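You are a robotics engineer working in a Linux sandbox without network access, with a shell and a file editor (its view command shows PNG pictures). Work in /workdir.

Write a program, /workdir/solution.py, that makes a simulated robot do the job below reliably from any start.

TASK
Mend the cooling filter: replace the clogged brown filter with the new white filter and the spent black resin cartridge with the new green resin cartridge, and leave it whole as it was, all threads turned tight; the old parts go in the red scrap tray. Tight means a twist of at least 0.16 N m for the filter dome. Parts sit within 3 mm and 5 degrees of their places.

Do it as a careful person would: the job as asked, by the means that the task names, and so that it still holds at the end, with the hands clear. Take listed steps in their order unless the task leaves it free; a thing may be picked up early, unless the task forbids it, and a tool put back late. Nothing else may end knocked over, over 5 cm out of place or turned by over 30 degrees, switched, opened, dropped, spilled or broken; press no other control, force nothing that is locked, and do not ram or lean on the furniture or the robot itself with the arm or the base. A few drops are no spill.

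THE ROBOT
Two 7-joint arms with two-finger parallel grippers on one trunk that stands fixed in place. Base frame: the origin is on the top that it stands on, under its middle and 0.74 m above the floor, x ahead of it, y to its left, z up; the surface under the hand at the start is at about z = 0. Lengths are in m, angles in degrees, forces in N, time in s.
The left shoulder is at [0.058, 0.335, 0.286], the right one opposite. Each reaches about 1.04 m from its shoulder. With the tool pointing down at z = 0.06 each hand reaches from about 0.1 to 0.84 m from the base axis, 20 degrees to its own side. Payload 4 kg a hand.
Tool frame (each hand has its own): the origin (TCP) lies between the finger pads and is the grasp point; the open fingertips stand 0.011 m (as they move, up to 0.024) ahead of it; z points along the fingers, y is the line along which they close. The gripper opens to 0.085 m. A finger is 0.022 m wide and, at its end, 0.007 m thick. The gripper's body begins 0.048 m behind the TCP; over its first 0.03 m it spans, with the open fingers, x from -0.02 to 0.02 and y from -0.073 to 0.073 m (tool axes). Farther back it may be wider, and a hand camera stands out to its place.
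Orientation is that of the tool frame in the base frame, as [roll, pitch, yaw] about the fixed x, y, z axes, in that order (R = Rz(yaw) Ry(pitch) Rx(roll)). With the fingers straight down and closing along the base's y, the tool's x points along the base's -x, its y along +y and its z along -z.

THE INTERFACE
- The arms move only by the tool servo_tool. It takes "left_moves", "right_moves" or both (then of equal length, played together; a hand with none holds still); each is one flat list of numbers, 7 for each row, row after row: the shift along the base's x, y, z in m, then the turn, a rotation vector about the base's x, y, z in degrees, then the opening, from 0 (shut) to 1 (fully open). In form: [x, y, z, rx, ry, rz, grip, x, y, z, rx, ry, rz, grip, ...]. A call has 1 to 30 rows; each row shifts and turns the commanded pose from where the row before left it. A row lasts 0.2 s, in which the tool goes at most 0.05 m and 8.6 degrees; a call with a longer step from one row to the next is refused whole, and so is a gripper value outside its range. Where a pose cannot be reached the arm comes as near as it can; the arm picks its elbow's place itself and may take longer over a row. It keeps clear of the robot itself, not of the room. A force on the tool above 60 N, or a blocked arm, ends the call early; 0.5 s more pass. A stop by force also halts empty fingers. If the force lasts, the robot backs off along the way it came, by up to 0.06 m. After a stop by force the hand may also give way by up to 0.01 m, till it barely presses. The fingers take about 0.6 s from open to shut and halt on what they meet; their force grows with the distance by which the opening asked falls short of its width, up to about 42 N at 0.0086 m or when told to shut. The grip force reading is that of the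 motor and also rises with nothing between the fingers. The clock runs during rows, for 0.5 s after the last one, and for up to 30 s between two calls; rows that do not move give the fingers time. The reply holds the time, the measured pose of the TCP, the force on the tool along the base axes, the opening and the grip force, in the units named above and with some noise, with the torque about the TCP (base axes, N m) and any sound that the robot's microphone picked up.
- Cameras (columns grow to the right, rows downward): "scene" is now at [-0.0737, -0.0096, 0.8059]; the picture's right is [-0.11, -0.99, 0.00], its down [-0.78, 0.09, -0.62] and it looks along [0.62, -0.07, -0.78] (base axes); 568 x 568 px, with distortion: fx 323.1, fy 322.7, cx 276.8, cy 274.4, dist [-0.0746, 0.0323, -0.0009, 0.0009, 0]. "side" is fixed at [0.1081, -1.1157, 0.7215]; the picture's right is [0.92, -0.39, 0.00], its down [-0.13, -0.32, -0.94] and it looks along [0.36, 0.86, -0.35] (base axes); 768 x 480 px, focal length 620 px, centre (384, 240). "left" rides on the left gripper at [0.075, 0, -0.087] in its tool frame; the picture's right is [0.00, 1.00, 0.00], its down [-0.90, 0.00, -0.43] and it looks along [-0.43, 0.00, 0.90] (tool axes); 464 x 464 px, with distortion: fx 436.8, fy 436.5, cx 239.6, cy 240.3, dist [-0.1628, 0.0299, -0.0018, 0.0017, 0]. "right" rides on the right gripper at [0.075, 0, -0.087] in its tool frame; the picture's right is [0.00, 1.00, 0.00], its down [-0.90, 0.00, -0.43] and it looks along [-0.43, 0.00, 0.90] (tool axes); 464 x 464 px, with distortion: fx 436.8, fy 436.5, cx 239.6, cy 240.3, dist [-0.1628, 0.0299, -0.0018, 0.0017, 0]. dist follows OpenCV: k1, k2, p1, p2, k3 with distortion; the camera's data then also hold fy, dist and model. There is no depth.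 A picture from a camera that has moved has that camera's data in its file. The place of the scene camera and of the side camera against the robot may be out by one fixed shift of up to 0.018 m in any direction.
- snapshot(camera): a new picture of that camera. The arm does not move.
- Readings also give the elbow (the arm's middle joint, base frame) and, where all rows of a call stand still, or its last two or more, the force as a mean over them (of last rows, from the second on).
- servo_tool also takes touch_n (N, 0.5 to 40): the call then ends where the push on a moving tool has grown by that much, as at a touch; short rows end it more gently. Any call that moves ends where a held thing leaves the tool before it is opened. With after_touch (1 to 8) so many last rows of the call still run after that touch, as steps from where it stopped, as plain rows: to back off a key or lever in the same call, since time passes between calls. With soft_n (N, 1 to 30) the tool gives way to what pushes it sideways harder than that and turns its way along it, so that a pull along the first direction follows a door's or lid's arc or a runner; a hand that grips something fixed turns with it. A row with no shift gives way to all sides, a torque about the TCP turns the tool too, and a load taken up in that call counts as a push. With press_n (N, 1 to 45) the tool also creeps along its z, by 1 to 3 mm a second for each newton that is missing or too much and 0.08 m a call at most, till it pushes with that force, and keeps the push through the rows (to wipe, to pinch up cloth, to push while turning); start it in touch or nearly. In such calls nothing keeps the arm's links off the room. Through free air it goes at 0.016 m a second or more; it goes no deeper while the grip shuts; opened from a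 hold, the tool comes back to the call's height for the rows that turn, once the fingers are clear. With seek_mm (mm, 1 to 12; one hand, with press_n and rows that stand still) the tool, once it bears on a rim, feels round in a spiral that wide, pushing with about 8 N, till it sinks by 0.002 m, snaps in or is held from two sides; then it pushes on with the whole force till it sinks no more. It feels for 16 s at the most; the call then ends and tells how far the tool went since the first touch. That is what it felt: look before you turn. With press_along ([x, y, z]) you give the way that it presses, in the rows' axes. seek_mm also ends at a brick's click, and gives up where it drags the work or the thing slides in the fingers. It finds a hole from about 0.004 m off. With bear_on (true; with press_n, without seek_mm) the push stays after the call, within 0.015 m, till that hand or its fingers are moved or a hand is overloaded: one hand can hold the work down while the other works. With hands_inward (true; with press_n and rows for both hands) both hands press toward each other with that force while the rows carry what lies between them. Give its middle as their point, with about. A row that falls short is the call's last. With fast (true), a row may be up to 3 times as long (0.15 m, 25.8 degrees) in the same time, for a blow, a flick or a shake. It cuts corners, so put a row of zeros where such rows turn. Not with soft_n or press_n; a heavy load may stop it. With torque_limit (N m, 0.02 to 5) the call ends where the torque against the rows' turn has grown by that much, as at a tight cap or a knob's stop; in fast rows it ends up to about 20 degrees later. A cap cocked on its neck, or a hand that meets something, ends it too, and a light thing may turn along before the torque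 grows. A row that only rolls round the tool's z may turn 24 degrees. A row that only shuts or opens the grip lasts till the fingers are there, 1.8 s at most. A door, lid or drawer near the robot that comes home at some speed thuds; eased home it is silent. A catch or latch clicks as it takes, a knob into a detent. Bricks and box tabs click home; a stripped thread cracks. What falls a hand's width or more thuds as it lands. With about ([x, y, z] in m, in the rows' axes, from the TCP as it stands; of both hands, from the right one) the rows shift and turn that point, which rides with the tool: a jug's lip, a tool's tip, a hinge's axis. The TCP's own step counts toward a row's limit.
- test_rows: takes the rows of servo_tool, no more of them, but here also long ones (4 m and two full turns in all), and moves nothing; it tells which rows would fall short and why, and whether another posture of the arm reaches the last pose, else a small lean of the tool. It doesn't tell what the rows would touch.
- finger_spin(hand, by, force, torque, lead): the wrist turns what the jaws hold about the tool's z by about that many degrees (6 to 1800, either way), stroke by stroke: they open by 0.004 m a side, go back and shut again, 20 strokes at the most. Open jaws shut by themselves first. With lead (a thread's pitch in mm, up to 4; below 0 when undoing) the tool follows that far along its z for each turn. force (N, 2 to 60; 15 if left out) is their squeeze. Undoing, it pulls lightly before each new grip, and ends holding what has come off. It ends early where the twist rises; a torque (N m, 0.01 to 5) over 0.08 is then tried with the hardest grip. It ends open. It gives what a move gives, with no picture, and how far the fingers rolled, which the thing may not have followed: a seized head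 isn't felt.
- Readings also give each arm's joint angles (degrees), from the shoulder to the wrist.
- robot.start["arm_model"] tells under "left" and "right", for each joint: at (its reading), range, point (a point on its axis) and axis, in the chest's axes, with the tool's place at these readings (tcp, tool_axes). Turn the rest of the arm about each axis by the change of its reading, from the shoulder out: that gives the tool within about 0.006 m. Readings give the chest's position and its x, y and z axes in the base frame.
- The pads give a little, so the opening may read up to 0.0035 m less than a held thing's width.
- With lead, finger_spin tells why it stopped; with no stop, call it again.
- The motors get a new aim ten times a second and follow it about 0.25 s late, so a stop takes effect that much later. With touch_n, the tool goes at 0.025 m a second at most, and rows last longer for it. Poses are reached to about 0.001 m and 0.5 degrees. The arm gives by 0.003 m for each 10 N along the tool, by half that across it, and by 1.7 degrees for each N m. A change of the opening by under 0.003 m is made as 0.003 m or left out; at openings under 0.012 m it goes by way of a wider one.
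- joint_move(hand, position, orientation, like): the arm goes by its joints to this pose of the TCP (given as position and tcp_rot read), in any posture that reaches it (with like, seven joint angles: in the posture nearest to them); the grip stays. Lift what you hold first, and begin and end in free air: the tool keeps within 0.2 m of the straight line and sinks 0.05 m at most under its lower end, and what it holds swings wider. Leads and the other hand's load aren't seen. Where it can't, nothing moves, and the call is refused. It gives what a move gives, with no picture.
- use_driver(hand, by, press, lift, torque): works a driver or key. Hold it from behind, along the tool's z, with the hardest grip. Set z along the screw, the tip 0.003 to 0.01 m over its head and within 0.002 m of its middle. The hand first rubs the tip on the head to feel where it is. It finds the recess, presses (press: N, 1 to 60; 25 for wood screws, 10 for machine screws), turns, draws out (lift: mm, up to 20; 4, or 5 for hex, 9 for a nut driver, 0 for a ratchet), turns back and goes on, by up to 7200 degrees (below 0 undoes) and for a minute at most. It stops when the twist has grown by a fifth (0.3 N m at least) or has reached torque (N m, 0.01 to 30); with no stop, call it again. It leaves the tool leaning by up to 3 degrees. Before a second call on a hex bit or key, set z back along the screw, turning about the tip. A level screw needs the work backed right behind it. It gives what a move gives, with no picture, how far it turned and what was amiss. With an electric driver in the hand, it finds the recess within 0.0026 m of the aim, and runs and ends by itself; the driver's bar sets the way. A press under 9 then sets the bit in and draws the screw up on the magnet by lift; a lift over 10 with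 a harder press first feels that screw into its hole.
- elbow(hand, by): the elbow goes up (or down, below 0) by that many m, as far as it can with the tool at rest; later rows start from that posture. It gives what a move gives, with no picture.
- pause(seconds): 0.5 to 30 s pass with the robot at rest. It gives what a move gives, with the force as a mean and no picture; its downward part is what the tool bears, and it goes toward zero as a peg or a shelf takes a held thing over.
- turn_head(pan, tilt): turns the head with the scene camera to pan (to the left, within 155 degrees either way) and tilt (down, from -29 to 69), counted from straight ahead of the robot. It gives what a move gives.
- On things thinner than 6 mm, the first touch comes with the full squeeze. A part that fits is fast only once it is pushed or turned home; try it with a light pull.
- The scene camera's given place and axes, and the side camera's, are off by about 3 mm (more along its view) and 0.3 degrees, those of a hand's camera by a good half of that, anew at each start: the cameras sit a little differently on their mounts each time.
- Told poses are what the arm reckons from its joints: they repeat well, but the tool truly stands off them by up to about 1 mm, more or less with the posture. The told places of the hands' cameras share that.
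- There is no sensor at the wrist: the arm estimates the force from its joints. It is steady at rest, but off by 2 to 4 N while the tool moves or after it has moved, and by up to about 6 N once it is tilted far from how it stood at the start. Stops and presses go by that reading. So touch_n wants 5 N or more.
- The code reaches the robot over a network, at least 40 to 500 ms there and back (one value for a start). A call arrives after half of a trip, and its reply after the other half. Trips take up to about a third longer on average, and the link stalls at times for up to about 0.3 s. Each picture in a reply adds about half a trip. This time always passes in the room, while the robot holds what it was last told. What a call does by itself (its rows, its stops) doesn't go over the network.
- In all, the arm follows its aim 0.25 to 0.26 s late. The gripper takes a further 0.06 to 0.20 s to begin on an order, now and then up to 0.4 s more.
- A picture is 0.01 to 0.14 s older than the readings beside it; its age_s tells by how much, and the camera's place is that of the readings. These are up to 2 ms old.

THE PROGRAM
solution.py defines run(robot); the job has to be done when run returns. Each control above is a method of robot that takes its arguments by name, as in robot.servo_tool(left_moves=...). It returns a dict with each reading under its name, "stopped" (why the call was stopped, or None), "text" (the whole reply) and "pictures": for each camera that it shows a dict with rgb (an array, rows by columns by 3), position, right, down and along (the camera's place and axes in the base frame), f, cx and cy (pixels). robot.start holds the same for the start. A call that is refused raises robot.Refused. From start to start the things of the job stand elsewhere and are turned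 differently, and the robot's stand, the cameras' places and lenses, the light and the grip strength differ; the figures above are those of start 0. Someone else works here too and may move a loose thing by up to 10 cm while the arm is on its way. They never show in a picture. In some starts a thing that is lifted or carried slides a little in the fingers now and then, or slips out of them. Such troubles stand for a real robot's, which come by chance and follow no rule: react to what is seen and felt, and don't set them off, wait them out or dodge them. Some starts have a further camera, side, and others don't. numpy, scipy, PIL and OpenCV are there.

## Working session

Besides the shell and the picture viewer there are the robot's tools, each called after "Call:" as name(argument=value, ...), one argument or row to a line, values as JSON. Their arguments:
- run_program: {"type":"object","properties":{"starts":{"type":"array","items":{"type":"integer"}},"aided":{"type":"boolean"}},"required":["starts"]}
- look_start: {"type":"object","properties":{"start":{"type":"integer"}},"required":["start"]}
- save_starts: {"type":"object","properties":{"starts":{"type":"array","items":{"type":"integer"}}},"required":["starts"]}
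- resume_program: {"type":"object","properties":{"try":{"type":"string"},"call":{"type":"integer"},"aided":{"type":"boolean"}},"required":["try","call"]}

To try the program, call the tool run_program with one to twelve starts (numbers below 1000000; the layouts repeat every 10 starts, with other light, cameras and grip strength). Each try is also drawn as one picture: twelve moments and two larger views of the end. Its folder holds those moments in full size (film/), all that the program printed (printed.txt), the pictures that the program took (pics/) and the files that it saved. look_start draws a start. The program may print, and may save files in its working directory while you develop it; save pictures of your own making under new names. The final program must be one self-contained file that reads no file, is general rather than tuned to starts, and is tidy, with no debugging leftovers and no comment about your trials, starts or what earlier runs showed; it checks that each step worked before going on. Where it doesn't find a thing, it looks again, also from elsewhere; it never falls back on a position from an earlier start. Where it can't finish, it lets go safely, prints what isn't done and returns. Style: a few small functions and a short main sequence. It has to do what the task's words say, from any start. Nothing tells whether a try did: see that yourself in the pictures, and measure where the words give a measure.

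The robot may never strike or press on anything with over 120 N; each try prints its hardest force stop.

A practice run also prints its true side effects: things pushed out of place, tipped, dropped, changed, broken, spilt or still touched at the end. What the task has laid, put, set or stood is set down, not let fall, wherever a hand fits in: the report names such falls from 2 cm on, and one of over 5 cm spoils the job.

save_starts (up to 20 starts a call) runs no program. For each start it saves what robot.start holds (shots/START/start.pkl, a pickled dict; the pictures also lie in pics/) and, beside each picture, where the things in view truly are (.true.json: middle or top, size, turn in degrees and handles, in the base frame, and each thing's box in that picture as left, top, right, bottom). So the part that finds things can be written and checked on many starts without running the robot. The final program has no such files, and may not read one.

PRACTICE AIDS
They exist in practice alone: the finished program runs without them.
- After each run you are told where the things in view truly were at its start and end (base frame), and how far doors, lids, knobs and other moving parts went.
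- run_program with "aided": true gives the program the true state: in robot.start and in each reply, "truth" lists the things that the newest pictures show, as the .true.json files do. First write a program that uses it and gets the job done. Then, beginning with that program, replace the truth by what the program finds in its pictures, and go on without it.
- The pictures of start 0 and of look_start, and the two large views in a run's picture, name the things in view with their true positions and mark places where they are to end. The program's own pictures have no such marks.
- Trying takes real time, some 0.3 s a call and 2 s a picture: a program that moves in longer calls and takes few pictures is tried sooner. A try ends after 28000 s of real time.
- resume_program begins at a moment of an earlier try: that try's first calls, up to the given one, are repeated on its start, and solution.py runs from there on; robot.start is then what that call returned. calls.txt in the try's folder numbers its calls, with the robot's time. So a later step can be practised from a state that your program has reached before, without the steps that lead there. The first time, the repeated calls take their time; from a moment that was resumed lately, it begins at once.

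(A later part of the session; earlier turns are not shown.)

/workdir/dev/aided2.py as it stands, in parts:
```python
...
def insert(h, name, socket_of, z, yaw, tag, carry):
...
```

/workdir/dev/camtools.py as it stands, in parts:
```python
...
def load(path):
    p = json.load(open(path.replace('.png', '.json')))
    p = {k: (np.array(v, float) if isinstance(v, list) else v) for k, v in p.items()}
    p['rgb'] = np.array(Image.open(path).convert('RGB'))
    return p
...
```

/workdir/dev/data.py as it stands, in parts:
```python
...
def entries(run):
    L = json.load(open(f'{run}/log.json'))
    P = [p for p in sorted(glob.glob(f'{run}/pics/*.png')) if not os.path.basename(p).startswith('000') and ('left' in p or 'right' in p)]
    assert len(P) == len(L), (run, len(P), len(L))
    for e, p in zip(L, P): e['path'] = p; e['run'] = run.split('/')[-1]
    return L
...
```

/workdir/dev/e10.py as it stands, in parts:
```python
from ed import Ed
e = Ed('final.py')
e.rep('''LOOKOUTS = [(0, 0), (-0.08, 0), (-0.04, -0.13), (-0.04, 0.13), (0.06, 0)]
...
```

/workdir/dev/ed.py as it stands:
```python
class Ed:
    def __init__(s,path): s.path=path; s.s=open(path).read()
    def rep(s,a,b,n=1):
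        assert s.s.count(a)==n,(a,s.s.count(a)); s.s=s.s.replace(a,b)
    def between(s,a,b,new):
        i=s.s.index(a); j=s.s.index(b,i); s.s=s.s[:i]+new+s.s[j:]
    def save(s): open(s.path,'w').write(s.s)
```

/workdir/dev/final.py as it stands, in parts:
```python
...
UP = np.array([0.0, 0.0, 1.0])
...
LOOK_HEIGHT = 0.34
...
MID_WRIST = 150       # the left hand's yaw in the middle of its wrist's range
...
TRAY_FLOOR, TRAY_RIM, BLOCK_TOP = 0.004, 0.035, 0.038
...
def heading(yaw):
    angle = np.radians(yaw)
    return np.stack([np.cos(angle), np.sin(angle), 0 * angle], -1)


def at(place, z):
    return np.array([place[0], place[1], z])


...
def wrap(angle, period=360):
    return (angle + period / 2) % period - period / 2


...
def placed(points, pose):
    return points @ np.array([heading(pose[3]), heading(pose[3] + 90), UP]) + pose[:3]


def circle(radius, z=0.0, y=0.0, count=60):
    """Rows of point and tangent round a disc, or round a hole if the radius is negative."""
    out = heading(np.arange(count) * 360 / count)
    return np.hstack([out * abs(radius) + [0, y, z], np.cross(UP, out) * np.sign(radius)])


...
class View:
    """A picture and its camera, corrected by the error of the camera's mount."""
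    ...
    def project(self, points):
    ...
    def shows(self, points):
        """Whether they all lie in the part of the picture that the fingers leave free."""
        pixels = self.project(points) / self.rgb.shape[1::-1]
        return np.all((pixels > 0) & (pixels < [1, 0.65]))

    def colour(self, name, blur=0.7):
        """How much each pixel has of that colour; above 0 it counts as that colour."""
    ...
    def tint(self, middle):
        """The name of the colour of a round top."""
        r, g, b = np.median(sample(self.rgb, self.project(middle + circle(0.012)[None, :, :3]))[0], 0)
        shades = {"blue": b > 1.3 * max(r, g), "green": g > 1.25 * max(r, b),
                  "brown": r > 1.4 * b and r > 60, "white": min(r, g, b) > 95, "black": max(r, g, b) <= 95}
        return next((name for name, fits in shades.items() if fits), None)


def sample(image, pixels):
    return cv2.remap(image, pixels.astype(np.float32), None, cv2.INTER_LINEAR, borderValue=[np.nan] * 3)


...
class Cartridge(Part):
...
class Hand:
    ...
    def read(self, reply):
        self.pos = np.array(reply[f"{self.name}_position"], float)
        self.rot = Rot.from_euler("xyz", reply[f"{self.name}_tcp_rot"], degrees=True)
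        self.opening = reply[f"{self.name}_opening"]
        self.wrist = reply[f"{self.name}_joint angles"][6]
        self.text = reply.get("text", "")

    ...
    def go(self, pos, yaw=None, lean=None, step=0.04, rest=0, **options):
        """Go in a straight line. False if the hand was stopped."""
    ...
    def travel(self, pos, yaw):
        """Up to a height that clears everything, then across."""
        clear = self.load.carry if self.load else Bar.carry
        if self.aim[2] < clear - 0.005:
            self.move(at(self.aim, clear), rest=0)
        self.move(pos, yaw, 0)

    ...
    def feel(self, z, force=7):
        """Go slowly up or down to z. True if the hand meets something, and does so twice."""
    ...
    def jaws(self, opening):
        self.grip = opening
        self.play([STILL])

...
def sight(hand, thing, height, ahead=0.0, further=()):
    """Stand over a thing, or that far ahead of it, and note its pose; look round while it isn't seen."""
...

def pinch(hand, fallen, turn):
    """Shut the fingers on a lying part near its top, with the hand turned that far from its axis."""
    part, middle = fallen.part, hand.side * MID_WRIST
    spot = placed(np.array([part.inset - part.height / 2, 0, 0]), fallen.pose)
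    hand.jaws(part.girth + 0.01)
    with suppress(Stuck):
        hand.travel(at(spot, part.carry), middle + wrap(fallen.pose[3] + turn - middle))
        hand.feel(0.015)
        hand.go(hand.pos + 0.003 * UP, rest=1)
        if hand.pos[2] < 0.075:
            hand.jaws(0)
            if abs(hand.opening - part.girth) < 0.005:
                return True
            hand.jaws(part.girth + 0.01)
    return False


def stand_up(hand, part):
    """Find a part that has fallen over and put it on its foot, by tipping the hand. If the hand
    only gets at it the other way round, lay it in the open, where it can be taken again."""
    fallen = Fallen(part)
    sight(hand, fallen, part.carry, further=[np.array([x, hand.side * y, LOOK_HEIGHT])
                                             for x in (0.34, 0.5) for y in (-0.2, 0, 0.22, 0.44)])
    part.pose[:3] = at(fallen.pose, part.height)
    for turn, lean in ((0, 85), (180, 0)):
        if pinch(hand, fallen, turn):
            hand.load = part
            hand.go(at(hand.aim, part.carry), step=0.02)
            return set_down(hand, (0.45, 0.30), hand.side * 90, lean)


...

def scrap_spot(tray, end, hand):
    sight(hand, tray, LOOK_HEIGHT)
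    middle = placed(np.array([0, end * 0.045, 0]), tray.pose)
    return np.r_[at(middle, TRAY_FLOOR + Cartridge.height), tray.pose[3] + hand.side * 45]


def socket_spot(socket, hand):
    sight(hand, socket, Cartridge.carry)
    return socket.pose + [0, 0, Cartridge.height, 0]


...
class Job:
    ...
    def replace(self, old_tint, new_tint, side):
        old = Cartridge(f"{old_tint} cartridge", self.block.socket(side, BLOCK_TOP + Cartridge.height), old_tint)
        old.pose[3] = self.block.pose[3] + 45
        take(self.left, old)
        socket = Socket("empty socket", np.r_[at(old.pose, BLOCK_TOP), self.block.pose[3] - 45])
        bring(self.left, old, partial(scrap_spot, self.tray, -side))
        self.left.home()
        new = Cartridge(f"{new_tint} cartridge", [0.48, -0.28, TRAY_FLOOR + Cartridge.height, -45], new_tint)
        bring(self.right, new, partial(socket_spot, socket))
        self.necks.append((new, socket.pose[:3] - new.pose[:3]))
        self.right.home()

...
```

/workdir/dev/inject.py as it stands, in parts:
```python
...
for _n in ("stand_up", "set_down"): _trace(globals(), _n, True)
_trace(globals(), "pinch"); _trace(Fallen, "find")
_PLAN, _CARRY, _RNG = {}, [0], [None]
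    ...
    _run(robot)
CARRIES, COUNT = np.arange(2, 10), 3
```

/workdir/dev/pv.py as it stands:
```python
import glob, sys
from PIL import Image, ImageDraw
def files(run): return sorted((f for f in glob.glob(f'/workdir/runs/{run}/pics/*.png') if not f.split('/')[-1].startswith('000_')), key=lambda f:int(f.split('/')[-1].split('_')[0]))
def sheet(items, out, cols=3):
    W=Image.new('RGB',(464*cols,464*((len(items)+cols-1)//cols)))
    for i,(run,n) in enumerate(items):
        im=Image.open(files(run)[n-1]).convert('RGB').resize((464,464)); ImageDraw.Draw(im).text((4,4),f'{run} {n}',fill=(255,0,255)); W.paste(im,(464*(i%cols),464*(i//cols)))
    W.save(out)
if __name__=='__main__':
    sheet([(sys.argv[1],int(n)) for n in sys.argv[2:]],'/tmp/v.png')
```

View /tmp/v.png

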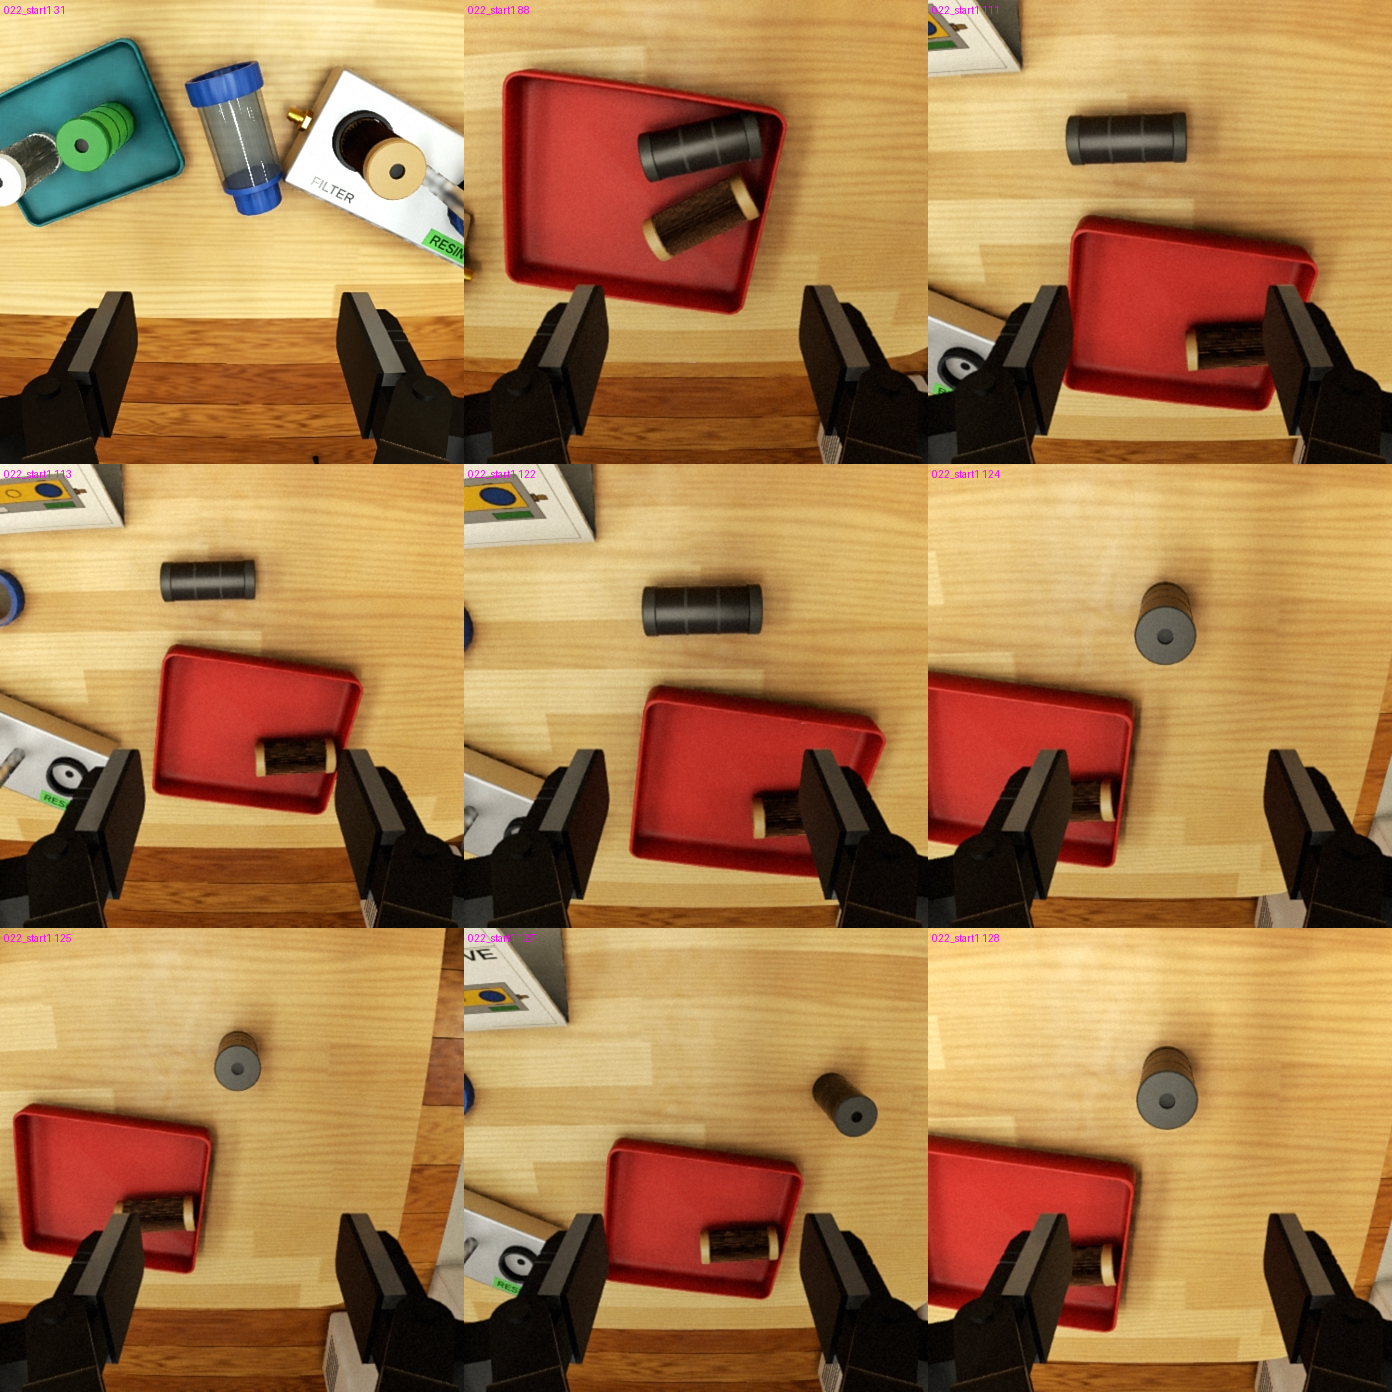

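```bash
cd /workdir/dev && cat > t14.py <<'EOF'
import sys; sys.path.insert(0,'/workdir/dev')
from data import *; from final import *
import collections
np.set_printoptions(precision=2, suppress=True, linewidth=200)
D=collections.defaultdict(list)
for run in sorted(glob.glob('/workdir/runs/01[67]_*')+glob.glob('/workdir/runs/021_*')):
    for e in entries(run):
        v=None
        for t in e['truth']:
            n=next((c for c in ('white','black','brown','green') if c in t['name']),None)
            if n is None or 'centre' not in t or t.get('tilt',0)>3: continue
            top=np.r_[t['centre'][:2],t['foot_top_z'][1]]
            if e['pos'][2]-top[2]<0.08: continue
            v=v or View(load(e['path']),np.array(e.get('err',np.zeros(6))))
            if not v.shows(top+circle(0.02)[:,:3]): continue
            s=sample(v.rgb,v.project(top+circle(0.012)[None,:,:3]))[0]
            if s.std(0).max()>25: continue
            c=np.median(s,0)
            D[n].append((c,np.median(v.rgb[:300].max(2)),e['run'],e['tag']))
for n,L in D.items():
    C=np.array([l[0] for l in L]); m=np.array([l[1] for l in L])
    print(n,len(L),'min ch pct',np.percentile(C.min(1),[0,1,5,50,95,99,100]),'max ch',np.percentile(C.max(1),[0,1,5,50,95,99,100]))
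    print('   rel', np.percentile(C.max(1)/m,[0,1,5,50,95,99,100]), 'r/b',np.percentile(C[:,0]/C[:,2],[0,1,5,50,95,99,100]),'g/max(r,b)',np.percentile(C[:,1]/C[:,[0,2]].max(1),[0,1,5,50,95,99,100]))
import pickle; pickle.dump(dict(D),open('/tmp/tints.pkl','wb'))
import collections
print(collections.Counter((l[2],l[3]) for l in D['black'] if l[0].max()>85).most_common(25))
print(collections.Counter((l[2],l[3]) for l in D['white'] if l[0].min()<170).most_common(25))
EOF
python3 t14.py; python3 - <<'EOF'
import sys; sys.path.insert(0,'/workdir/dev')
from pv import *; import numpy as np
for n,(x,y) in ((124,(1165-928+15,636-464)),(125,(237+12,1068-928)),(128,(1167-928+15,1100-928))):
    print(n,np.array(Image.open(files('022_start1')[n-1]))[y-2:y+3,x-2:x+3,:3].mean((0,1)))
EOF
```

```text
white 139 min ch pct [ 41.56  42.82  79.36 240.5  254.79 254.91 254.96] max ch [ 82.81  90.93 109.6  246.14 254.99 255.   255.  ]
   rel [0.46 0.49 0.54 1.16 1.29 1.37 1.4 ] r/b [0.31 0.32 0.94 1.   1.08 1.26 1.34] g/max(r,b) [0.51 0.51 0.85 0.99 1.   1.01 1.02]
green 191 min ch pct [ 38.74  44.35  51.44  83.05 116.86 125.7  139.82] max ch [ 73.3   78.77 119.29 176.74 209.81 214.79 221.85]
   rel [0.39 0.42 0.63 0.84 0.97 1.   1.03] r/b [0.25 0.35 0.71 0.9  1.04 1.67 1.9 ] g/max(r,b) [0.47 0.55 0.89 1.81 2.11 2.27 2.39]
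brown 141 min ch pct [ 34.8   44.28  52.79  94.8  146.78 154.21 157.22] max ch [ 85.64  90.21 102.32 197.18 235.69 249.97 254.81]
   rel [0.47 0.48 0.53 0.97 1.11 1.14 1.2 ] r/b [0.31 0.33 0.38 1.68 3.43 4.69 6.21] g/max(r,b) [0.51 0.54 0.58 0.79 0.89 0.91 0.92]
black 83 min ch pct [ 35.09  37.21  44.88  83.   105.69 113.86 122.77] max ch [ 47.72  49.71  55.66 115.74 209.43 216.98 217.95]
   rel [0.25 0.27 0.29 0.57 0.94 0.99 0.99] r/b [0.24 0.26 0.38 0.86 1.2  1.32 1.79] g/max(r,b) [0.46 0.49 0.58 0.92 1.02 1.02 1.03]
[(('021_start0', 'brown'), 4), (('017_start11', 'calib'), 3), (('021_start0', 'dome'), 3), (('021_start5', 'brown'), 3), (('021_start6', 'dome'), 3), (('021_start8', 'dome'), 3), (('016_start5', 'calib'), 2), (('017_start13', 'calib'), 2), (('017_start259', 'calib'), 2), (('017_start26', 'calib'), 2), (('017_start9', 'calib'), 2), (('021_start2', 'brown'), 2), (('021_start4', 'work'), 2), (('021_start5', 'work'), 2), (('021_start9', 'work'), 2), (('016_start2', 'calib'), 1), (('016_start3', 'calib'), 1), (('016_start4', 'calib'), 1), (('017_start10', 'calib'), 1), (('017_start1000', 'calib'), 1), (('017_start11', 'dome_reach0'), 1), (('017_start148', 'calib'), 1), (('017_start37', 'calib'), 1), (('017_start6', 'calib'), 1), (('017_start7', 'calib'), 1)]
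[(('016_start2', 'domeon_over'), 1), (('016_start2', 'barback_beside'), 1), (('016_start4', 'domeon_over'), 1), (('016_start5', 'domeon_over'), 1), (('017_start10', 'domeon_over'), 1), (('017_start1000', 'domeon_over'), 1), (('017_start1000', 'dome_done'), 1), (('017_start1000', 'barback_beside'), 1), (('017_start11', 'domeon_over'), 1), (('017_start11', 'dome_done'), 1), (('017_start13', 'domeon_over'), 1), (('017_start13', 'dome_done'), 1), (('017_start148', 'domeon_over'), 1), (('017_start259', 'domeon_over'), 1), (('017_start26', 'domeon_over'), 1), (('017_start37', 'domeon_over'), 1), (('017_start6', 'domeon_over'), 1), (('017_start7', 'domeon_over'), 1), (('017_start9', 'domeon_over'), 1), (('017_start9', 'dome_done'), 1)]
124 [97.92 95.   83.04]
125 [99.28 96.04 83.16]
128 [102.92 100.    86.44]
```

```bash
cd /workdir/dev && python3 - <<'EOF'
import pickle, numpy as np
np.set_printoptions(precision=0, suppress=True, linewidth=200)
D=pickle.load(open('/tmp/tints.pkl','rb'))
for n,L in D.items():
    L=[l for l in L if l[0][2]<1.25*l[0][0] or n=='green']
    if n=='black': L=sorted(L,key=lambda l:-l[0].max())
    elif n=='brown': L=sorted(L,key=lambda l:l[0][0]/l[0][2])
    elif n=='green': L=sorted([l for l in L if l[0][2]<l[0][1]],key=lambda l:l[0][1]/l[0][[0,2]].max())
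    else: L=sorted(L,key=lambda l:l[0].min())
    print(n,len(L)); 
    for l in L[:9]: print('   ',l[0],l[2],l[3])
EOF
```

```text
white 133
    [83. 76. 76.] 017_start11 domeon_over
    [89. 80. 84.] 016_start2 domeon_over
    [106.  89.  83.] 017_start10 domeon_over
    [106.  90.  85.] 017_start1000 domeon_over
    [94. 93. 93.] 016_start4 domeon_over
    [125. 114.  93.] 017_start37 domeon_over
    [110. 101.  94.] 017_start7 domeon_over
    [103.  95. 100.] 016_start5 domeon_over
    [103.  97. 100.] 017_start259 domeon_over
green 182
    [84. 74. 44.] 017_start1000 domeon_over
    [75. 68. 48.] 017_start11 domeon_over
    [92. 85. 60.] 017_start26 domeon_over
    [100.  92.  62.] 017_start6 domeon_over
    [88. 83. 53.] 017_start10 domeon_over
    [87. 85. 59.] 017_start259 domeon_over
    [79. 78. 51.] 017_start13 domeon_over
    [73. 73. 44.] 016_start4 domeon_over
    [ 91. 162. 114.] 017_start11 new_lifted
brown 99
    [210. 191. 157.] 021_start5 dome
    [208. 192. 151.] 021_start9 dome
    [203. 177. 141.] 021_start5 dome
    [220. 197. 150.] 021_start4 dome
    [216. 189. 147.] 021_start7 brown
    [206. 178. 138.] 021_start2 dome
    [197. 173. 131.] 021_start0 dome
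    [196. 173. 129.] 021_start4 dome
    [191. 169. 125.] 021_start4 dome
black 45
    [123. 127. 126.] 021_start0 brown
    [125. 120. 112.] 021_start3 brown
    [121. 118. 111.] 021_start8 dome
    [116. 111. 104.] 021_start3 dome
    [115. 110. 104.] 021_start6 dome
    [114. 109. 102.] 021_start6 dome
    [112. 109. 103.] 021_start8 brown
    [112. 109. 102.] 021_start7 dome
    [108. 111. 109.] 021_start0 brown
```

```bash
cd /workdir/dev && python3 - <<'EOF'
import pickle, numpy as np
np.set_printoptions(precision=2, suppress=True, linewidth=200)
D=pickle.load(open('/tmp/tints.pkl','rb'))
for n,L in D.items():
    L=[l for l in L if (l[0][2]<1.25*l[0][0] or n=='green') and l[3] not in ('domeon_over','dome_done','barback_beside','end','dome_reach0','calib') and not (n in('brown','black') and l[3]=='survey')]
    C=np.array([l[0] for l in L]); P=[0,2,10,50,90,98,100]
    print(n,len(L),'r',np.percentile(C[:,0],P),'min',np.percentile(C.min(1),P),'\n     r/b',np.percentile(C[:,0]/C[:,2],P),'g/',np.percentile(C[:,1]/C[:,[0,2]].max(1),P))
    for l in sorted(L,key=lambda l:l[0].sum())[:3]: print('   ',l[0],l[2],l[3])
EOF
```

```text
white 119 r [170.85 199.83 220.68 244.32 254.8  254.98 255.  ] min [170.85 194.73 218.48 242.78 254.64 254.89 254.96] 
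     r/b [0.94 0.95 0.96 0.99 1.02 1.05 1.06] g/ [0.96 0.97 0.98 1.   1.   1.01 1.02]
    [170.85 173.64 178.53] 017_start11 new_left
    [185.73 189.24 195.36] 017_start11 domeon_beside
    [196.21 192.23 191.48] 017_start26 new_left
green 174 r [ 44.84  50.28  62.33  86.16 112.07 121.5  139.82] min [ 44.84  50.28  62.33  86.16 112.07 121.5  139.82] 
     r/b [0.69 0.74 0.79 0.9  0.97 1.01 1.05] g/ [1.42 1.52 1.58 1.82 2.06 2.23 2.39]
    [ 46.93 117.44  51.07] 016_start2 domeon_beside
    [ 49.32 111.95  62.83] 017_start11 new_left
    [ 44.84 121.14  59.  ] 017_start11 domeon_beside
brown 99 r [ 85.64  92.   112.   201.46 229.89 249.92 254.81] min [ 34.8   47.85  53.76 104.98 138.55 151.42 157.22] 
     r/b [1.34 1.44 1.53 1.81 2.22 4.59 6.21] g/ [0.71 0.74 0.77 0.83 0.89 0.91 0.92]
    [85.64 68.93 49.05] 017_start11 dome_lifted
    [93.04 69.22 44.71] 017_start1000 dome_lifted
    [88.93 72.42 53.84] 016_start3 dome_lifted
black 45 r [ 47.72  48.62  56.66  91.87 114.71 123.04 125.  ] min [ 39.42  41.42  47.11  83.4  105.38 113.21 122.77] 
     r/b [0.85 0.85 0.88 1.1  1.18 1.28 1.79] g/ [0.73 0.88 0.92 0.96 1.02 1.02 1.03]
    [47.72 44.18 39.42] 017_start10 old_reach0
    [50.2  48.15 46.03] 017_start13 old_reach0
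    [48.75 48.74 50.15] 017_start11 old_reach0
```

```bash
cd /workdir/dev && grep -n -A14 'def bare_spot' final_v2.py; grep -n -A7 'def plan' final_v2.py; grep -h 'bare_spot' ../runs/019_*/trace.txt | sed -E 's/\] \[.*//' | awk '{$1="";print}' | sort | cut -c1-60 | column -c 200
```

```text
620:def bare_spot(hand):
621-    """A place on the bare table, in front of the work, with room round the held part."""
622-    part = hand.load
623-    for y in hand.side * np.array([0.40, 0.12] if part.span else [0.12, 0.30, -0.04, 0.44]):
624-        hand.travel(np.array([0.37, y, LOOK_HEIGHT]), 0)
625-        view = hand.look()
626-        grid, table = view.plan(view.colour("table", 1.5), 0, (0.35, y), 0.22)
627-        room = cv2.distanceTransform(np.uint8(np.pad(table > 0, 1)), cv2.DIST_L2, 5)[1:-1, 1:-1] / 1000
628-        room = cv2.erode(room, np.ones((1, int(2000 * part.span) + 1))) * (abs(grid[..., 0] - 0.36) < 0.06)
629-        best = np.unravel_index(np.argmax(np.minimum(room, 0.075) - 0.02 * abs(grid[..., 1] - y)), room.shape)
630-        if room[best] > 0.05:
631-            return np.r_[at(grid[best], part.height), 0]
632-    raise Stuck(f"there is no room on the table for the {part.name}")
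633-
634-
116:    def plan(self, image, z, near, half):
117-        """The image redrawn from straight above on the level z, a cell to the millimetre."""
118-        steps = np.arange(-half, half, 0.001)
119-        grid = np.stack(np.meshgrid(near[0] + steps, near[1] + steps, [z], indexing="ij"), -1)[:, :, 0]
120-        return grid, sample(image, self.project(grid))
121-
122-    def tint(self, middle):
123-        """The name of the colour of a round top."""bash: column: command not found
```

```bash
cd /workdir/dev && grep -h 'bare_spot' ../runs/019_*/trace.txt | sed -E 's/\] \[.*//' | awk '{$1="";print}' | sort | cut -c14-44 | paste - - - -; cat > e11.py <<'EOF'
from ed import Ed
e = Ed('final.py')
e.between('''        shades = {"blue"''', '''

def sample''', '''        shades = {"blue": b > 1.3 * max(r, g), "green": g > 1.25 * max(r, b), "brown": r > b + 30,
                  "white": g > 148, "black": g <= 148}
        return next((name for name, fits in shades.items() if fits), None)
''')
e.rep('''        room = cv2.erode(room, np.ones((1, int(2000 * part.span) + 1))) * (abs(grid[..., 0] - 0.36) < 0.06)
''', '''        room = cv2.erode(room, np.ones((1, int(2000 * part.span) + 1)))
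        room *= (abs(grid[..., :2] - [0.36, y]) < [0.06, 0.09]).all(2)
''')
e.between('def pinch(', 'def stand_up', '''def pinch(hand, fallen, turn):
    """Shut the fingers on a lying part near its top, or with a turn of 180 near its foot."""
    part, middle = fallen.part, hand.side * MID_WRIST
    yaw = middle + wrap(fallen.pose[3] + turn - middle)
    hand.jaws(part.girth + 0.01)
    with suppress(Stuck):
        hand.travel(at(fallen.pose, part.carry) - (part.height / 2 - part.inset) * heading(yaw), yaw)
        hand.feel(0.015)
        hand.go(hand.pos + 0.003 * UP, rest=1)
        if hand.pos[2] < 0.075:
            hand.jaws(0)
            if abs(hand.opening - part.girth) < 0.005:
                return True
            hand.jaws(part.girth + 0.01)
    return False


''')
e.rep('''only gets at it the other way round, lay it''', '''only gets at its foot, lay it''')
e.rep("(0.45, 0.30), hand.side * 90", "(0.37, 0.25), hand.side * 90")
e.between('def scrap_spot', 'def socket_spot', '''def scrap_spot(tray, hand):
    """The emptier end of the tray."""
    view = sight(hand, tray, LOOK_HEIGHT)
    red = np.float32(view.colour("red") > 0)
    disc = np.stack([circle(radius)[:, :3] for radius in (0.01, 0.02, 0.03)])
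    ends = [placed(np.array([0, end * 0.045, TRAY_FLOOR - TRAY_RIM]), tray.pose) for end in (1, -1)]
    middle = max(ends, key=lambda end: np.nansum(sample(red, view.project(end + disc))))
    return np.r_[middle + Cartridge.height * UP, tray.pose[3] + hand.side * 45]


''')
e.rep("partial(scrap_spot, self.tray, -side)", "partial(scrap_spot, self.tray)")
e.save()
EOF
python3 e11.py; sed -i 's/_trace(globals(), "pinch"); _trace(Fallen, "find")/_trace(globals(), "pinch"); _trace(Fallen, "find")/' inject.py; cat final.py hook.py inject.py > ../solution.py; python3 -c "import ast;ast.parse(open('/workdir/solution.py').read())"
```

```text
(L) Dropped('the dome slipped o	L) [0.332 0.06 0.113 0.	L) [0.334 0.056 0.113 0.	L) [0.336 0.055 0.113 0.
L) [0.336 0.191 0.113 0.	L) [0.337 0.182 0.113 0.	L) [0.337 0.193 0.113 0.	L) [0.339 0.044 0.113 0.
L) [0.339 0.183 0.113 0.	L) [0.341 0.04 0.113 0.	L) [0.341 0.194 0.113 0.	L) [0.347 0.037 0.113 0.
R) [ 0.327 -0.496 0.034 0.	R) [ 0.333 -0.4 0.034 0.	R) [ 0.334 -0.186 0.113 0.	R) [ 0.334 -0.187 0.113 0.
R) [ 0.334 -0.4 0.034 0.	R) [ 0.334 -0.4 0.034 0.	R) [ 0.335 -0.187 0.113 0.	R) [ 0.335 -0.19 0.113 0.
R) [ 0.335 -0.193 0.113 0.	R) [ 0.335 -0.4 0.034 0.	R) [ 0.335 -0.449 0.034 0.	R) [ 0.336 -0.187 0.113 0.
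R) [ 0.336 -0.191 0.113 0.	R) [ 0.336 -0.194 0.113 0.	R) [ 0.336 -0.4 0.034 0.	R) [ 0.336 -0.4 0.034 0.
R) [ 0.337 -0.4 0.034 0.	R) [ 0.337 -0.4 0.034 0.	R) [ 0.339 -0.4 0.034 0.	R) [ 0.34 -0.4 0.034 0.
R) [ 0.345 -0.2 0.113 0.	R) [ 0.346 -0.034 0.113 0.	R) [ 0.348 -0.036 0.113 0.	R) [ 0.351 -0.033 0.113 0.
```

```bash
cd /workdir/dev && sed -i 's/np.arange(2, 10), 3/np.arange(2, 10), 2/' inject.py && cat final.py hook.py inject.py > ../solution.py && cat > summ.sh <<'EOF'
#!/bin/bash
# brief of the troubles in the runs with that prefix
for d in /workdir/runs/$1_*; do echo "== $(basename $d): $(tail -1 $d/printed.txt | cut -c1-120)"
grep -E '!!|   ! |\? move|(grasp|lower|stands|screw_down|snap_home)\(.*\) False|pinch|< set_down' $d/trace.txt | grep -vE "snap|INJECT.*x|grasp\(.*False.*XXX" | sed -E 's/ \(\[.*//; s/ +/ /g' | cut -c1-${2:-130}; done
EOF
chmod +x summ.sh
```

```text
(no output)
```

Call:
run_program(
  starts=[0,2,3,4,5,6,7,8],
  aided=true,
)

```text
start 0: the program ran to its end; ended at 479 s after 294 calls; force stops 0; side effects: cf pleat old on the floor; picture: runs/023_start0/film.png
truly, at the start (base frame, m): cooling filter block middle [0.486, -0.047, 0.074], turned 112.0 degrees; new white filter middle [0.466, -0.336, 0.047], turned 68.0 degrees; new green resin cartridge middle [0.493, -0.269, 0.047], turned 68.0 degrees; filter dome middle [0.501, -0.105, 0.095], turned 112.0 degrees; filter dome middle [0.455, 0.006, 0.095], turned 112.0 degrees; yellow locking bar middle [0.478, -0.05, 0.148], turned 112.0 degrees; clogged brown filter middle [0.501, -0.105, 0.081], turned 112.0 degrees; spent black resin cartridge middle [0.455, 0.006, 0.081], turned 112.0 degrees; red scrap tray top [0.516, 0.221, 0.004], turned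 91.0 degrees; red scrap tray middle [0.516, 0.221, 0.018], turned 91.0 degrees; spares tray middle [0.48, -0.302, 0.007], turned 68.0 degrees; cooling filter leaflet middle [0.17, -0.056, 0.133], turned 87.0 degrees
truly, at the end (base frame, m): cooling filter block middle [0.485, -0.047, 0.074], turned 112.0 degrees; new white filter middle [0.466, -0.334, 0.047], turned 68.0 degrees; new green resin cartridge middle [0.493, -0.268, 0.047], turned 68.0 degrees; filter dome middle [0.337, -0.185, 0.057], turned 110.0 degrees; filter dome middle [0.333, 0.188, 0.057], turned -82.0 degrees; yellow locking bar middle [0.334, -0.448, 0.017], turned 90.0 degrees; clogged brown filter middle [1.165, -0.009, -0.721], turned 64.0 degrees; spent black resin cartridge middle [0.455, 0.005, 0.081], turned 112.0 degrees; red scrap tray top [0.516, 0.221, 0.004], turned 91.0 degrees; spares tray middle [0.48, -0.301, 0.007], turned 68.0 degrees; red scrap tray middle [0.516, 0.221, 0.018], turned 91.0 degrees
Stopped: the brown cartridge is not to be seen. Not done: replace the filter; replace the resin cartridge; screw the domes on tight; put the locking bar back.

start 2: the program ran to its end; ended at 1520 s after 740 calls; force stops 0; side effects: none; picture: runs/023_start2/film.png
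truly, at the start (base frame, m): cooling filter block middle [0.481, -0.067, 0.074], turned 56.0 degrees; new white filter middle [0.438, -0.368, 0.047], turned 96.0 degrees; new green resin cartridge middle [0.43, -0.296, 0.047], turned 96.0 degrees; filter dome middle [0.441, -0.112, 0.095], turned 56.0 degrees; filter dome middle [0.507, -0.012, 0.095], turned 56.0 degrees; yellow locking bar middle [0.474, -0.062, 0.148], turned 56.0 degrees; clogged brown filter middle [0.441, -0.112, 0.081], turned 56.0 degrees; spent black resin cartridge middle [0.507, -0.012, 0.081], turned 56.0 degrees; red scrap tray top [0.503, 0.22, 0.004], turned 112.0 degrees; spares tray middle [0.434, -0.332, 0.007], turned 96.0 degrees; red scrap tray middle [0.503, 0.22, 0.018], turned 112.0 degrees; cooling filter leaflet middle [0.176, -0.028, 0.133], turned 93.0 degrees
truly, at the end (base frame, m): cooling filter block middle [0.48, -0.066, 0.074], turned 57.0 degrees; new white filter middle [0.44, -0.111, 0.081], turned 62.0 degrees; new green resin cartridge middle [0.507, -0.012, 0.081], turned 62.0 degrees; filter dome middle [0.44, -0.112, 0.095], turned 83.0 degrees; filter dome middle [0.506, -0.012, 0.095], turned -4.0 degrees; yellow locking bar middle [0.473, -0.062, 0.148], turned 56.0 degrees; clogged brown filter middle [0.486, 0.261, 0.047], turned -42.0 degrees; spent black resin cartridge middle [0.535, 0.193, 0.047], turned 112.0 degrees; red scrap tray top [0.503, 0.22, 0.004], turned 112.0 degrees; spares tray middle [0.434, -0.332, 0.007], turned 96.0 degrees; red scrap tray middle [0.503, 0.22, 0.018], turned 112.0 degrees
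The cooling filter is mended.

start 3: the program ran to its end; ended at 1169 s after 669 calls; force stops 0; side effects: cf resin old was dropped, not set down; picture: runs/023_start3/film.png
truly, at the start (base frame, m): cooling filter block middle [0.472, 0.068, 0.074], turned 97.0 degrees; new white filter middle [0.527, -0.225, 0.047], turned 103.0 degrees; new green resin cartridge middle [0.511, -0.155, 0.047], turned 103.0 degrees; filter dome middle [0.472, 0.007, 0.095], turned 97.0 degrees; filter dome middle [0.457, 0.126, 0.095], turned 97.0 degrees; yellow locking bar middle [0.465, 0.067, 0.148], turned 97.0 degrees; clogged brown filter middle [0.472, 0.007, 0.081], turned 97.0 degrees; spent black resin cartridge middle [0.457, 0.126, 0.081], turned 97.0 degrees; red scrap tray top [0.446, 0.311, 0.004], turned 87.0 degrees; red scrap tray middle [0.446, 0.311, 0.018], turned 87.0 degrees; spares tray middle [0.519, -0.19, 0.007], turned 103.0 degrees; cooling filter leaflet middle [0.171, 0.054, 0.133], turned 89.0 degrees
truly, at the end (base frame, m): cooling filter block middle [0.472, 0.068, 0.074], turned 98.0 degrees; new white filter middle [0.472, 0.007, 0.081], turned 110.0 degrees; new green resin cartridge middle [0.455, 0.127, 0.081], turned 110.0 degrees; filter dome middle [0.472, 0.007, 0.095], turned 114.0 degrees; filter dome middle [0.456, 0.126, 0.095], turned -4.0 degrees; yellow locking bar middle [0.464, 0.067, 0.148], turned 98.0 degrees; clogged brown filter middle [0.449, 0.358, 0.047], turned 88.0 degrees; spent black resin cartridge middle [0.445, 0.268, 0.047], turned -149.0 degrees; red scrap tray top [0.448, 0.314, 0.004], turned 87.0 degrees; red scrap tray middle [0.448, 0.314, 0.018], turned 87.0 degrees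; spares tray middle [0.519, -0.19, 0.007], turned 103.0 degrees
The cooling filter is mended.

start 4: the program ran to its end; ended at 898 s after 593 calls; force stops 0; side effects: none; picture: runs/023_start4/film.png
truly, at the start (base frame, m): cooling filter block middle [0.455, 0.029, 0.074], turned 92.0 degrees; new white filter middle [0.502, -0.248, 0.047], turned 85.0 degrees; new green resin cartridge middle [0.508, -0.176, 0.047], turned 85.0 degrees; filter dome middle [0.45, -0.031, 0.095], turned 92.0 degrees; filter dome middle [0.445, 0.089, 0.095], turned 92.0 degrees; yellow locking bar middle [0.447, 0.029, 0.148], turned 92.0 degrees; clogged brown filter middle [0.45, -0.031, 0.081], turned 92.0 degrees; spent black resin cartridge middle [0.445, 0.089, 0.081], turned 92.0 degrees; red scrap tray top [0.436, 0.318, 0.004], turned 98.0 degrees; red scrap tray middle [0.436, 0.318, 0.018], turned 98.0 degrees; cooling filter leaflet middle [0.176, -0.043, 0.133], turned 91.0 degrees; spares tray middle [0.505, -0.212, 0.007], turned 85.0 degrees
truly, at the end (base frame, m): cooling filter block middle [0.455, 0.029, 0.074], turned 92.0 degrees; new white filter middle [0.45, -0.031, 0.081], turned 87.0 degrees; new green resin cartridge middle [0.666, 0.034, 0.019], turned -4.0 degrees; filter dome middle [0.334, -0.181, 0.057], turned -162.0 degrees; filter dome middle [0.339, 0.046, 0.057], turned -99.0 degrees; yellow locking bar middle [0.337, -0.4, 0.017], turned 90.0 degrees; clogged brown filter middle [0.429, 0.363, 0.047], turned 98.0 degrees; spent black resin cartridge middle [0.442, 0.274, 0.047], turned 93.0 degrees; red scrap tray top [0.436, 0.318, 0.004], turned 98.0 degrees; red scrap tray middle [0.436, 0.318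, 0.018], turned 98.0 degrees; spares tray middle [0.505, -0.212, 0.007], turned 85.0 degrees
Stopped: the green cartridge can't be picked up. Not done: replace the resin cartridge; screw the domes on tight; put the locking bar back.

start 5: the program ran to its end; ended at 626 s after 469 calls; force stops 0; side effects: none; picture: runs/023_start5/film.png
truly, at the start (base frame, m): cooling filter block middle [0.485, 0.007, 0.074], turned 71.0 degrees; new white filter middle [0.481, -0.279, 0.047], turned 78.0 degrees; new green resin cartridge middle [0.496, -0.209, 0.047], turned 78.0 degrees; filter dome middle [0.458, -0.047, 0.095], turned 71.0 degrees; filter dome middle [0.497, 0.067, 0.095], turned 71.0 degrees; yellow locking bar middle [0.478, 0.01, 0.148], turned 71.0 degrees; clogged brown filter middle [0.458, -0.047, 0.081], turned 71.0 degrees; spent black resin cartridge middle [0.497, 0.067, 0.081], turned 71.0 degrees; red scrap tray top [0.503, 0.33, 0.004], turned 63.0 degrees; spares tray middle [0.488, -0.244, 0.007], turned 78.0 degrees; cooling filter leaflet middle [0.171, 0.017, 0.133], turned 86.0 degrees; red scrap tray middle [0.503, 0.33, 0.018], turned 63.0 degrees
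truly, at the end (base frame, m): cooling filter block middle [0.485, 0.007, 0.074], turned 71.0 degrees; new white filter middle [0.481, -0.279, 0.047], turned 78.0 degrees; new green resin cartridge middle [0.496, -0.209, 0.047], turned 78.0 degrees; filter dome middle [0.335, -0.191, 0.057], turned 179.0 degrees; filter dome middle [0.364, -0.045, 0.027], turned 11.0 degrees; yellow locking bar middle [0.339, -0.4, 0.017], turned 90.0 degrees; clogged brown filter middle [0.458, -0.047, 0.081], turned 71.0 degrees; spent black resin cartridge middle [0.497, 0.066, 0.081], turned 71.0 degrees; red scrap tray top [0.503, 0.33, 0.004], turned 63.0 degrees; red scrap tray middle [0.503, 0.33, 0.018], turned 63.0 degrees; spares tray middle [0.488, -0.244, 0.007], turned 78.0 degrees
Stopped: the dome can't be picked up. Not done: unscrew the domes; replace the filter; replace the resin cartridge; screw the domes on tight; put the locking bar back.

start 6: the program ran to its end; ended at 1052 s after 572 calls; force stops 0; side effects: cf dome1 on the floor; picture: runs/023_start6/film.png
truly, at the start (base frame, m): cooling filter block middle [0.491, -0.026, 0.074], turned 96.0 degrees; new white filter middle [0.53, -0.328, 0.047], turned 109.0 degrees; new green resin cartridge middle [0.507, -0.26, 0.047], turned 109.0 degrees; filter dome middle [0.49, -0.087, 0.095], turned 96.0 degrees; filter dome middle [0.477, 0.033, 0.095], turned 96.0 degrees; yellow locking bar middle [0.484, -0.027, 0.148], turned 96.0 degrees; clogged brown filter middle [0.49, -0.087, 0.081], turned 96.0 degrees; spent black resin cartridge middle [0.477, 0.033, 0.081], turned 96.0 degrees; red scrap tray top [0.542, 0.227, 0.004], turned 102.0 degrees; spares tray middle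 [0.518, -0.294, 0.007], turned 109.0 degrees; red scrap tray middle [0.542, 0.227, 0.018], turned 102.0 degrees; cooling filter leaflet middle [0.177, -0.003, 0.133], turned 88.0 degrees
truly, at the end (base frame, m): cooling filter block middle [0.493, -0.026, 0.074], turned 96.0 degrees; new white filter middle [0.492, -0.087, 0.081], turned 115.0 degrees; new green resin cartridge middle [0.478, 0.033, 0.081], turned 115.0 degrees; filter dome middle [0.492, -0.087, 0.095], turned 165.0 degrees; filter dome middle [0.775, -0.017, -0.713], turned -151.0 degrees; yellow locking bar middle [0.34, -0.4, 0.017], turned 90.0 degrees; clogged brown filter middle [0.528, 0.27, 0.047], turned 101.0 degrees; spent black resin cartridge middle [0.541, 0.18, 0.047], turned -91.0 degrees; red scrap tray top [0.535, 0.225, 0.004], turned 101.0 degrees; spares tray middle [0.518, -0.294, 0.007], turned 109.0 degrees; red scrap tray middle [0.535, 0.225, 0.018], turned 101.0 degrees
Stopped: the dome is not to be seen. Not done: screw the domes on tight; put the locking bar back.

start 7: the program ran to its end; ended at 1050 s after 562 calls; force stops 0; side effects: none; picture: runs/023_start7/film.png
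truly, at the start (base frame, m): cooling filter block middle [0.474, 0.065, 0.074], turned 108.0 degrees; new white filter middle [0.496, -0.241, 0.047], turned 102.0 degrees; new green resin cartridge middle [0.481, -0.171, 0.047], turned 102.0 degrees; filter dome middle [0.485, 0.006, 0.095], turned 108.0 degrees; filter dome middle [0.448, 0.12, 0.095], turned 108.0 degrees; yellow locking bar middle [0.466, 0.063, 0.148], turned 108.0 degrees; clogged brown filter middle [0.485, 0.006, 0.081], turned 108.0 degrees; spent black resin cartridge middle [0.448, 0.12, 0.081], turned 108.0 degrees; red scrap tray top [0.498, 0.327, 0.004], turned 104.0 degrees; red scrap tray middle [0.498, 0.327, 0.018], turned 104.0 degrees; cooling filter leaflet middle [0.176, 0.022, 0.133], turned 95.0 degrees; spares tray middle [0.488, -0.206, 0.007], turned 102.0 degrees
truly, at the end (base frame, m): cooling filter block middle [0.474, 0.067, 0.074], turned 108.0 degrees; new white filter middle [0.485, 0.007, 0.081], turned 119.0 degrees; new green resin cartridge middle [0.448, 0.122, 0.081], turned 121.0 degrees; filter dome middle [0.484, 0.007, 0.095], turned -172.0 degrees; filter dome middle [0.448, 0.121, 0.095], turned 47.0 degrees; yellow locking bar middle [0.466, 0.064, 0.148], turned 107.0 degrees; clogged brown filter middle [0.487, 0.371, 0.047], turned 104.0 degrees; spent black resin cartridge middle [0.509, 0.283, 0.047], turned 105.0 degrees; red scrap tray top [0.498, 0.327, 0.004], turned 104.0 degrees; red scrap tray middle [0.498, 0.327, 0.018], turned 104.0 degrees; spares tray middle [0.489, -0.208, 0.007], turned 103.0 degrees
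The cooling filter is mended.

start 8: the program ran to its end; ended at 532 s after 304 calls; force stops 0; side effects: none; picture: runs/023_start8/film.png
truly, at the start (base frame, m): cooling filter block middle [0.453, -0.095, 0.074], turned 99.0 degrees; new white filter middle [0.539, -0.374, 0.047], turned 95.0 degrees; new green resin cartridge middle [0.532, -0.303, 0.047], turned 95.0 degrees; filter dome middle [0.455, -0.155, 0.095], turned 99.0 degrees; filter dome middle [0.436, -0.037, 0.095], turned 99.0 degrees; yellow locking bar middle [0.445, -0.096, 0.148], turned 99.0 degrees; clogged brown filter middle [0.455, -0.155, 0.081], turned 99.0 degrees; spent black resin cartridge middle [0.436, -0.037, 0.081], turned 99.0 degrees; red scrap tray top [0.536, 0.214, 0.004], turned 91.0 degrees; spares tray middle [0.536, -0.338, 0.007], turned 95.0 degrees; red scrap tray middle [0.536, 0.214, 0.018], turned 91.0 degrees; cooling filter leaflet middle [0.174, -0.021, 0.133], turned 92.0 degrees
truly, at the end (base frame, m): cooling filter block middle [0.453, -0.096, 0.074], turned 99.0 degrees; new white filter middle [0.371, -0.264, 0.019], turned -140.0 degrees; new green resin cartridge middle [0.532, -0.303, 0.047], turned 95.0 degrees; filter dome middle [0.333, -0.193, 0.057], turned -155.0 degrees; filter dome middle [0.339, 0.056, 0.057], turned -94.0 degrees; yellow locking bar middle [0.337, -0.4, 0.017], turned 90.0 degrees; clogged brown filter middle [0.533, 0.259, 0.047], turned 92.0 degrees; spent black resin cartridge middle [0.436, -0.038, 0.081], turned 99.0 degrees; red scrap tray top [0.536, 0.214, 0.004], turned 91.0 degrees; spares tray middle [0.536, -0.338, 0.007], turned 95.0 degrees; red scrap tray middle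 [0.536, 0.214, 0.018], turned 91.0 degrees
Stopped: the white cartridge can't be picked up. Not done: replace the filter; replace the resin cartridge; screw the domes on tight; put the locking bar back.
```

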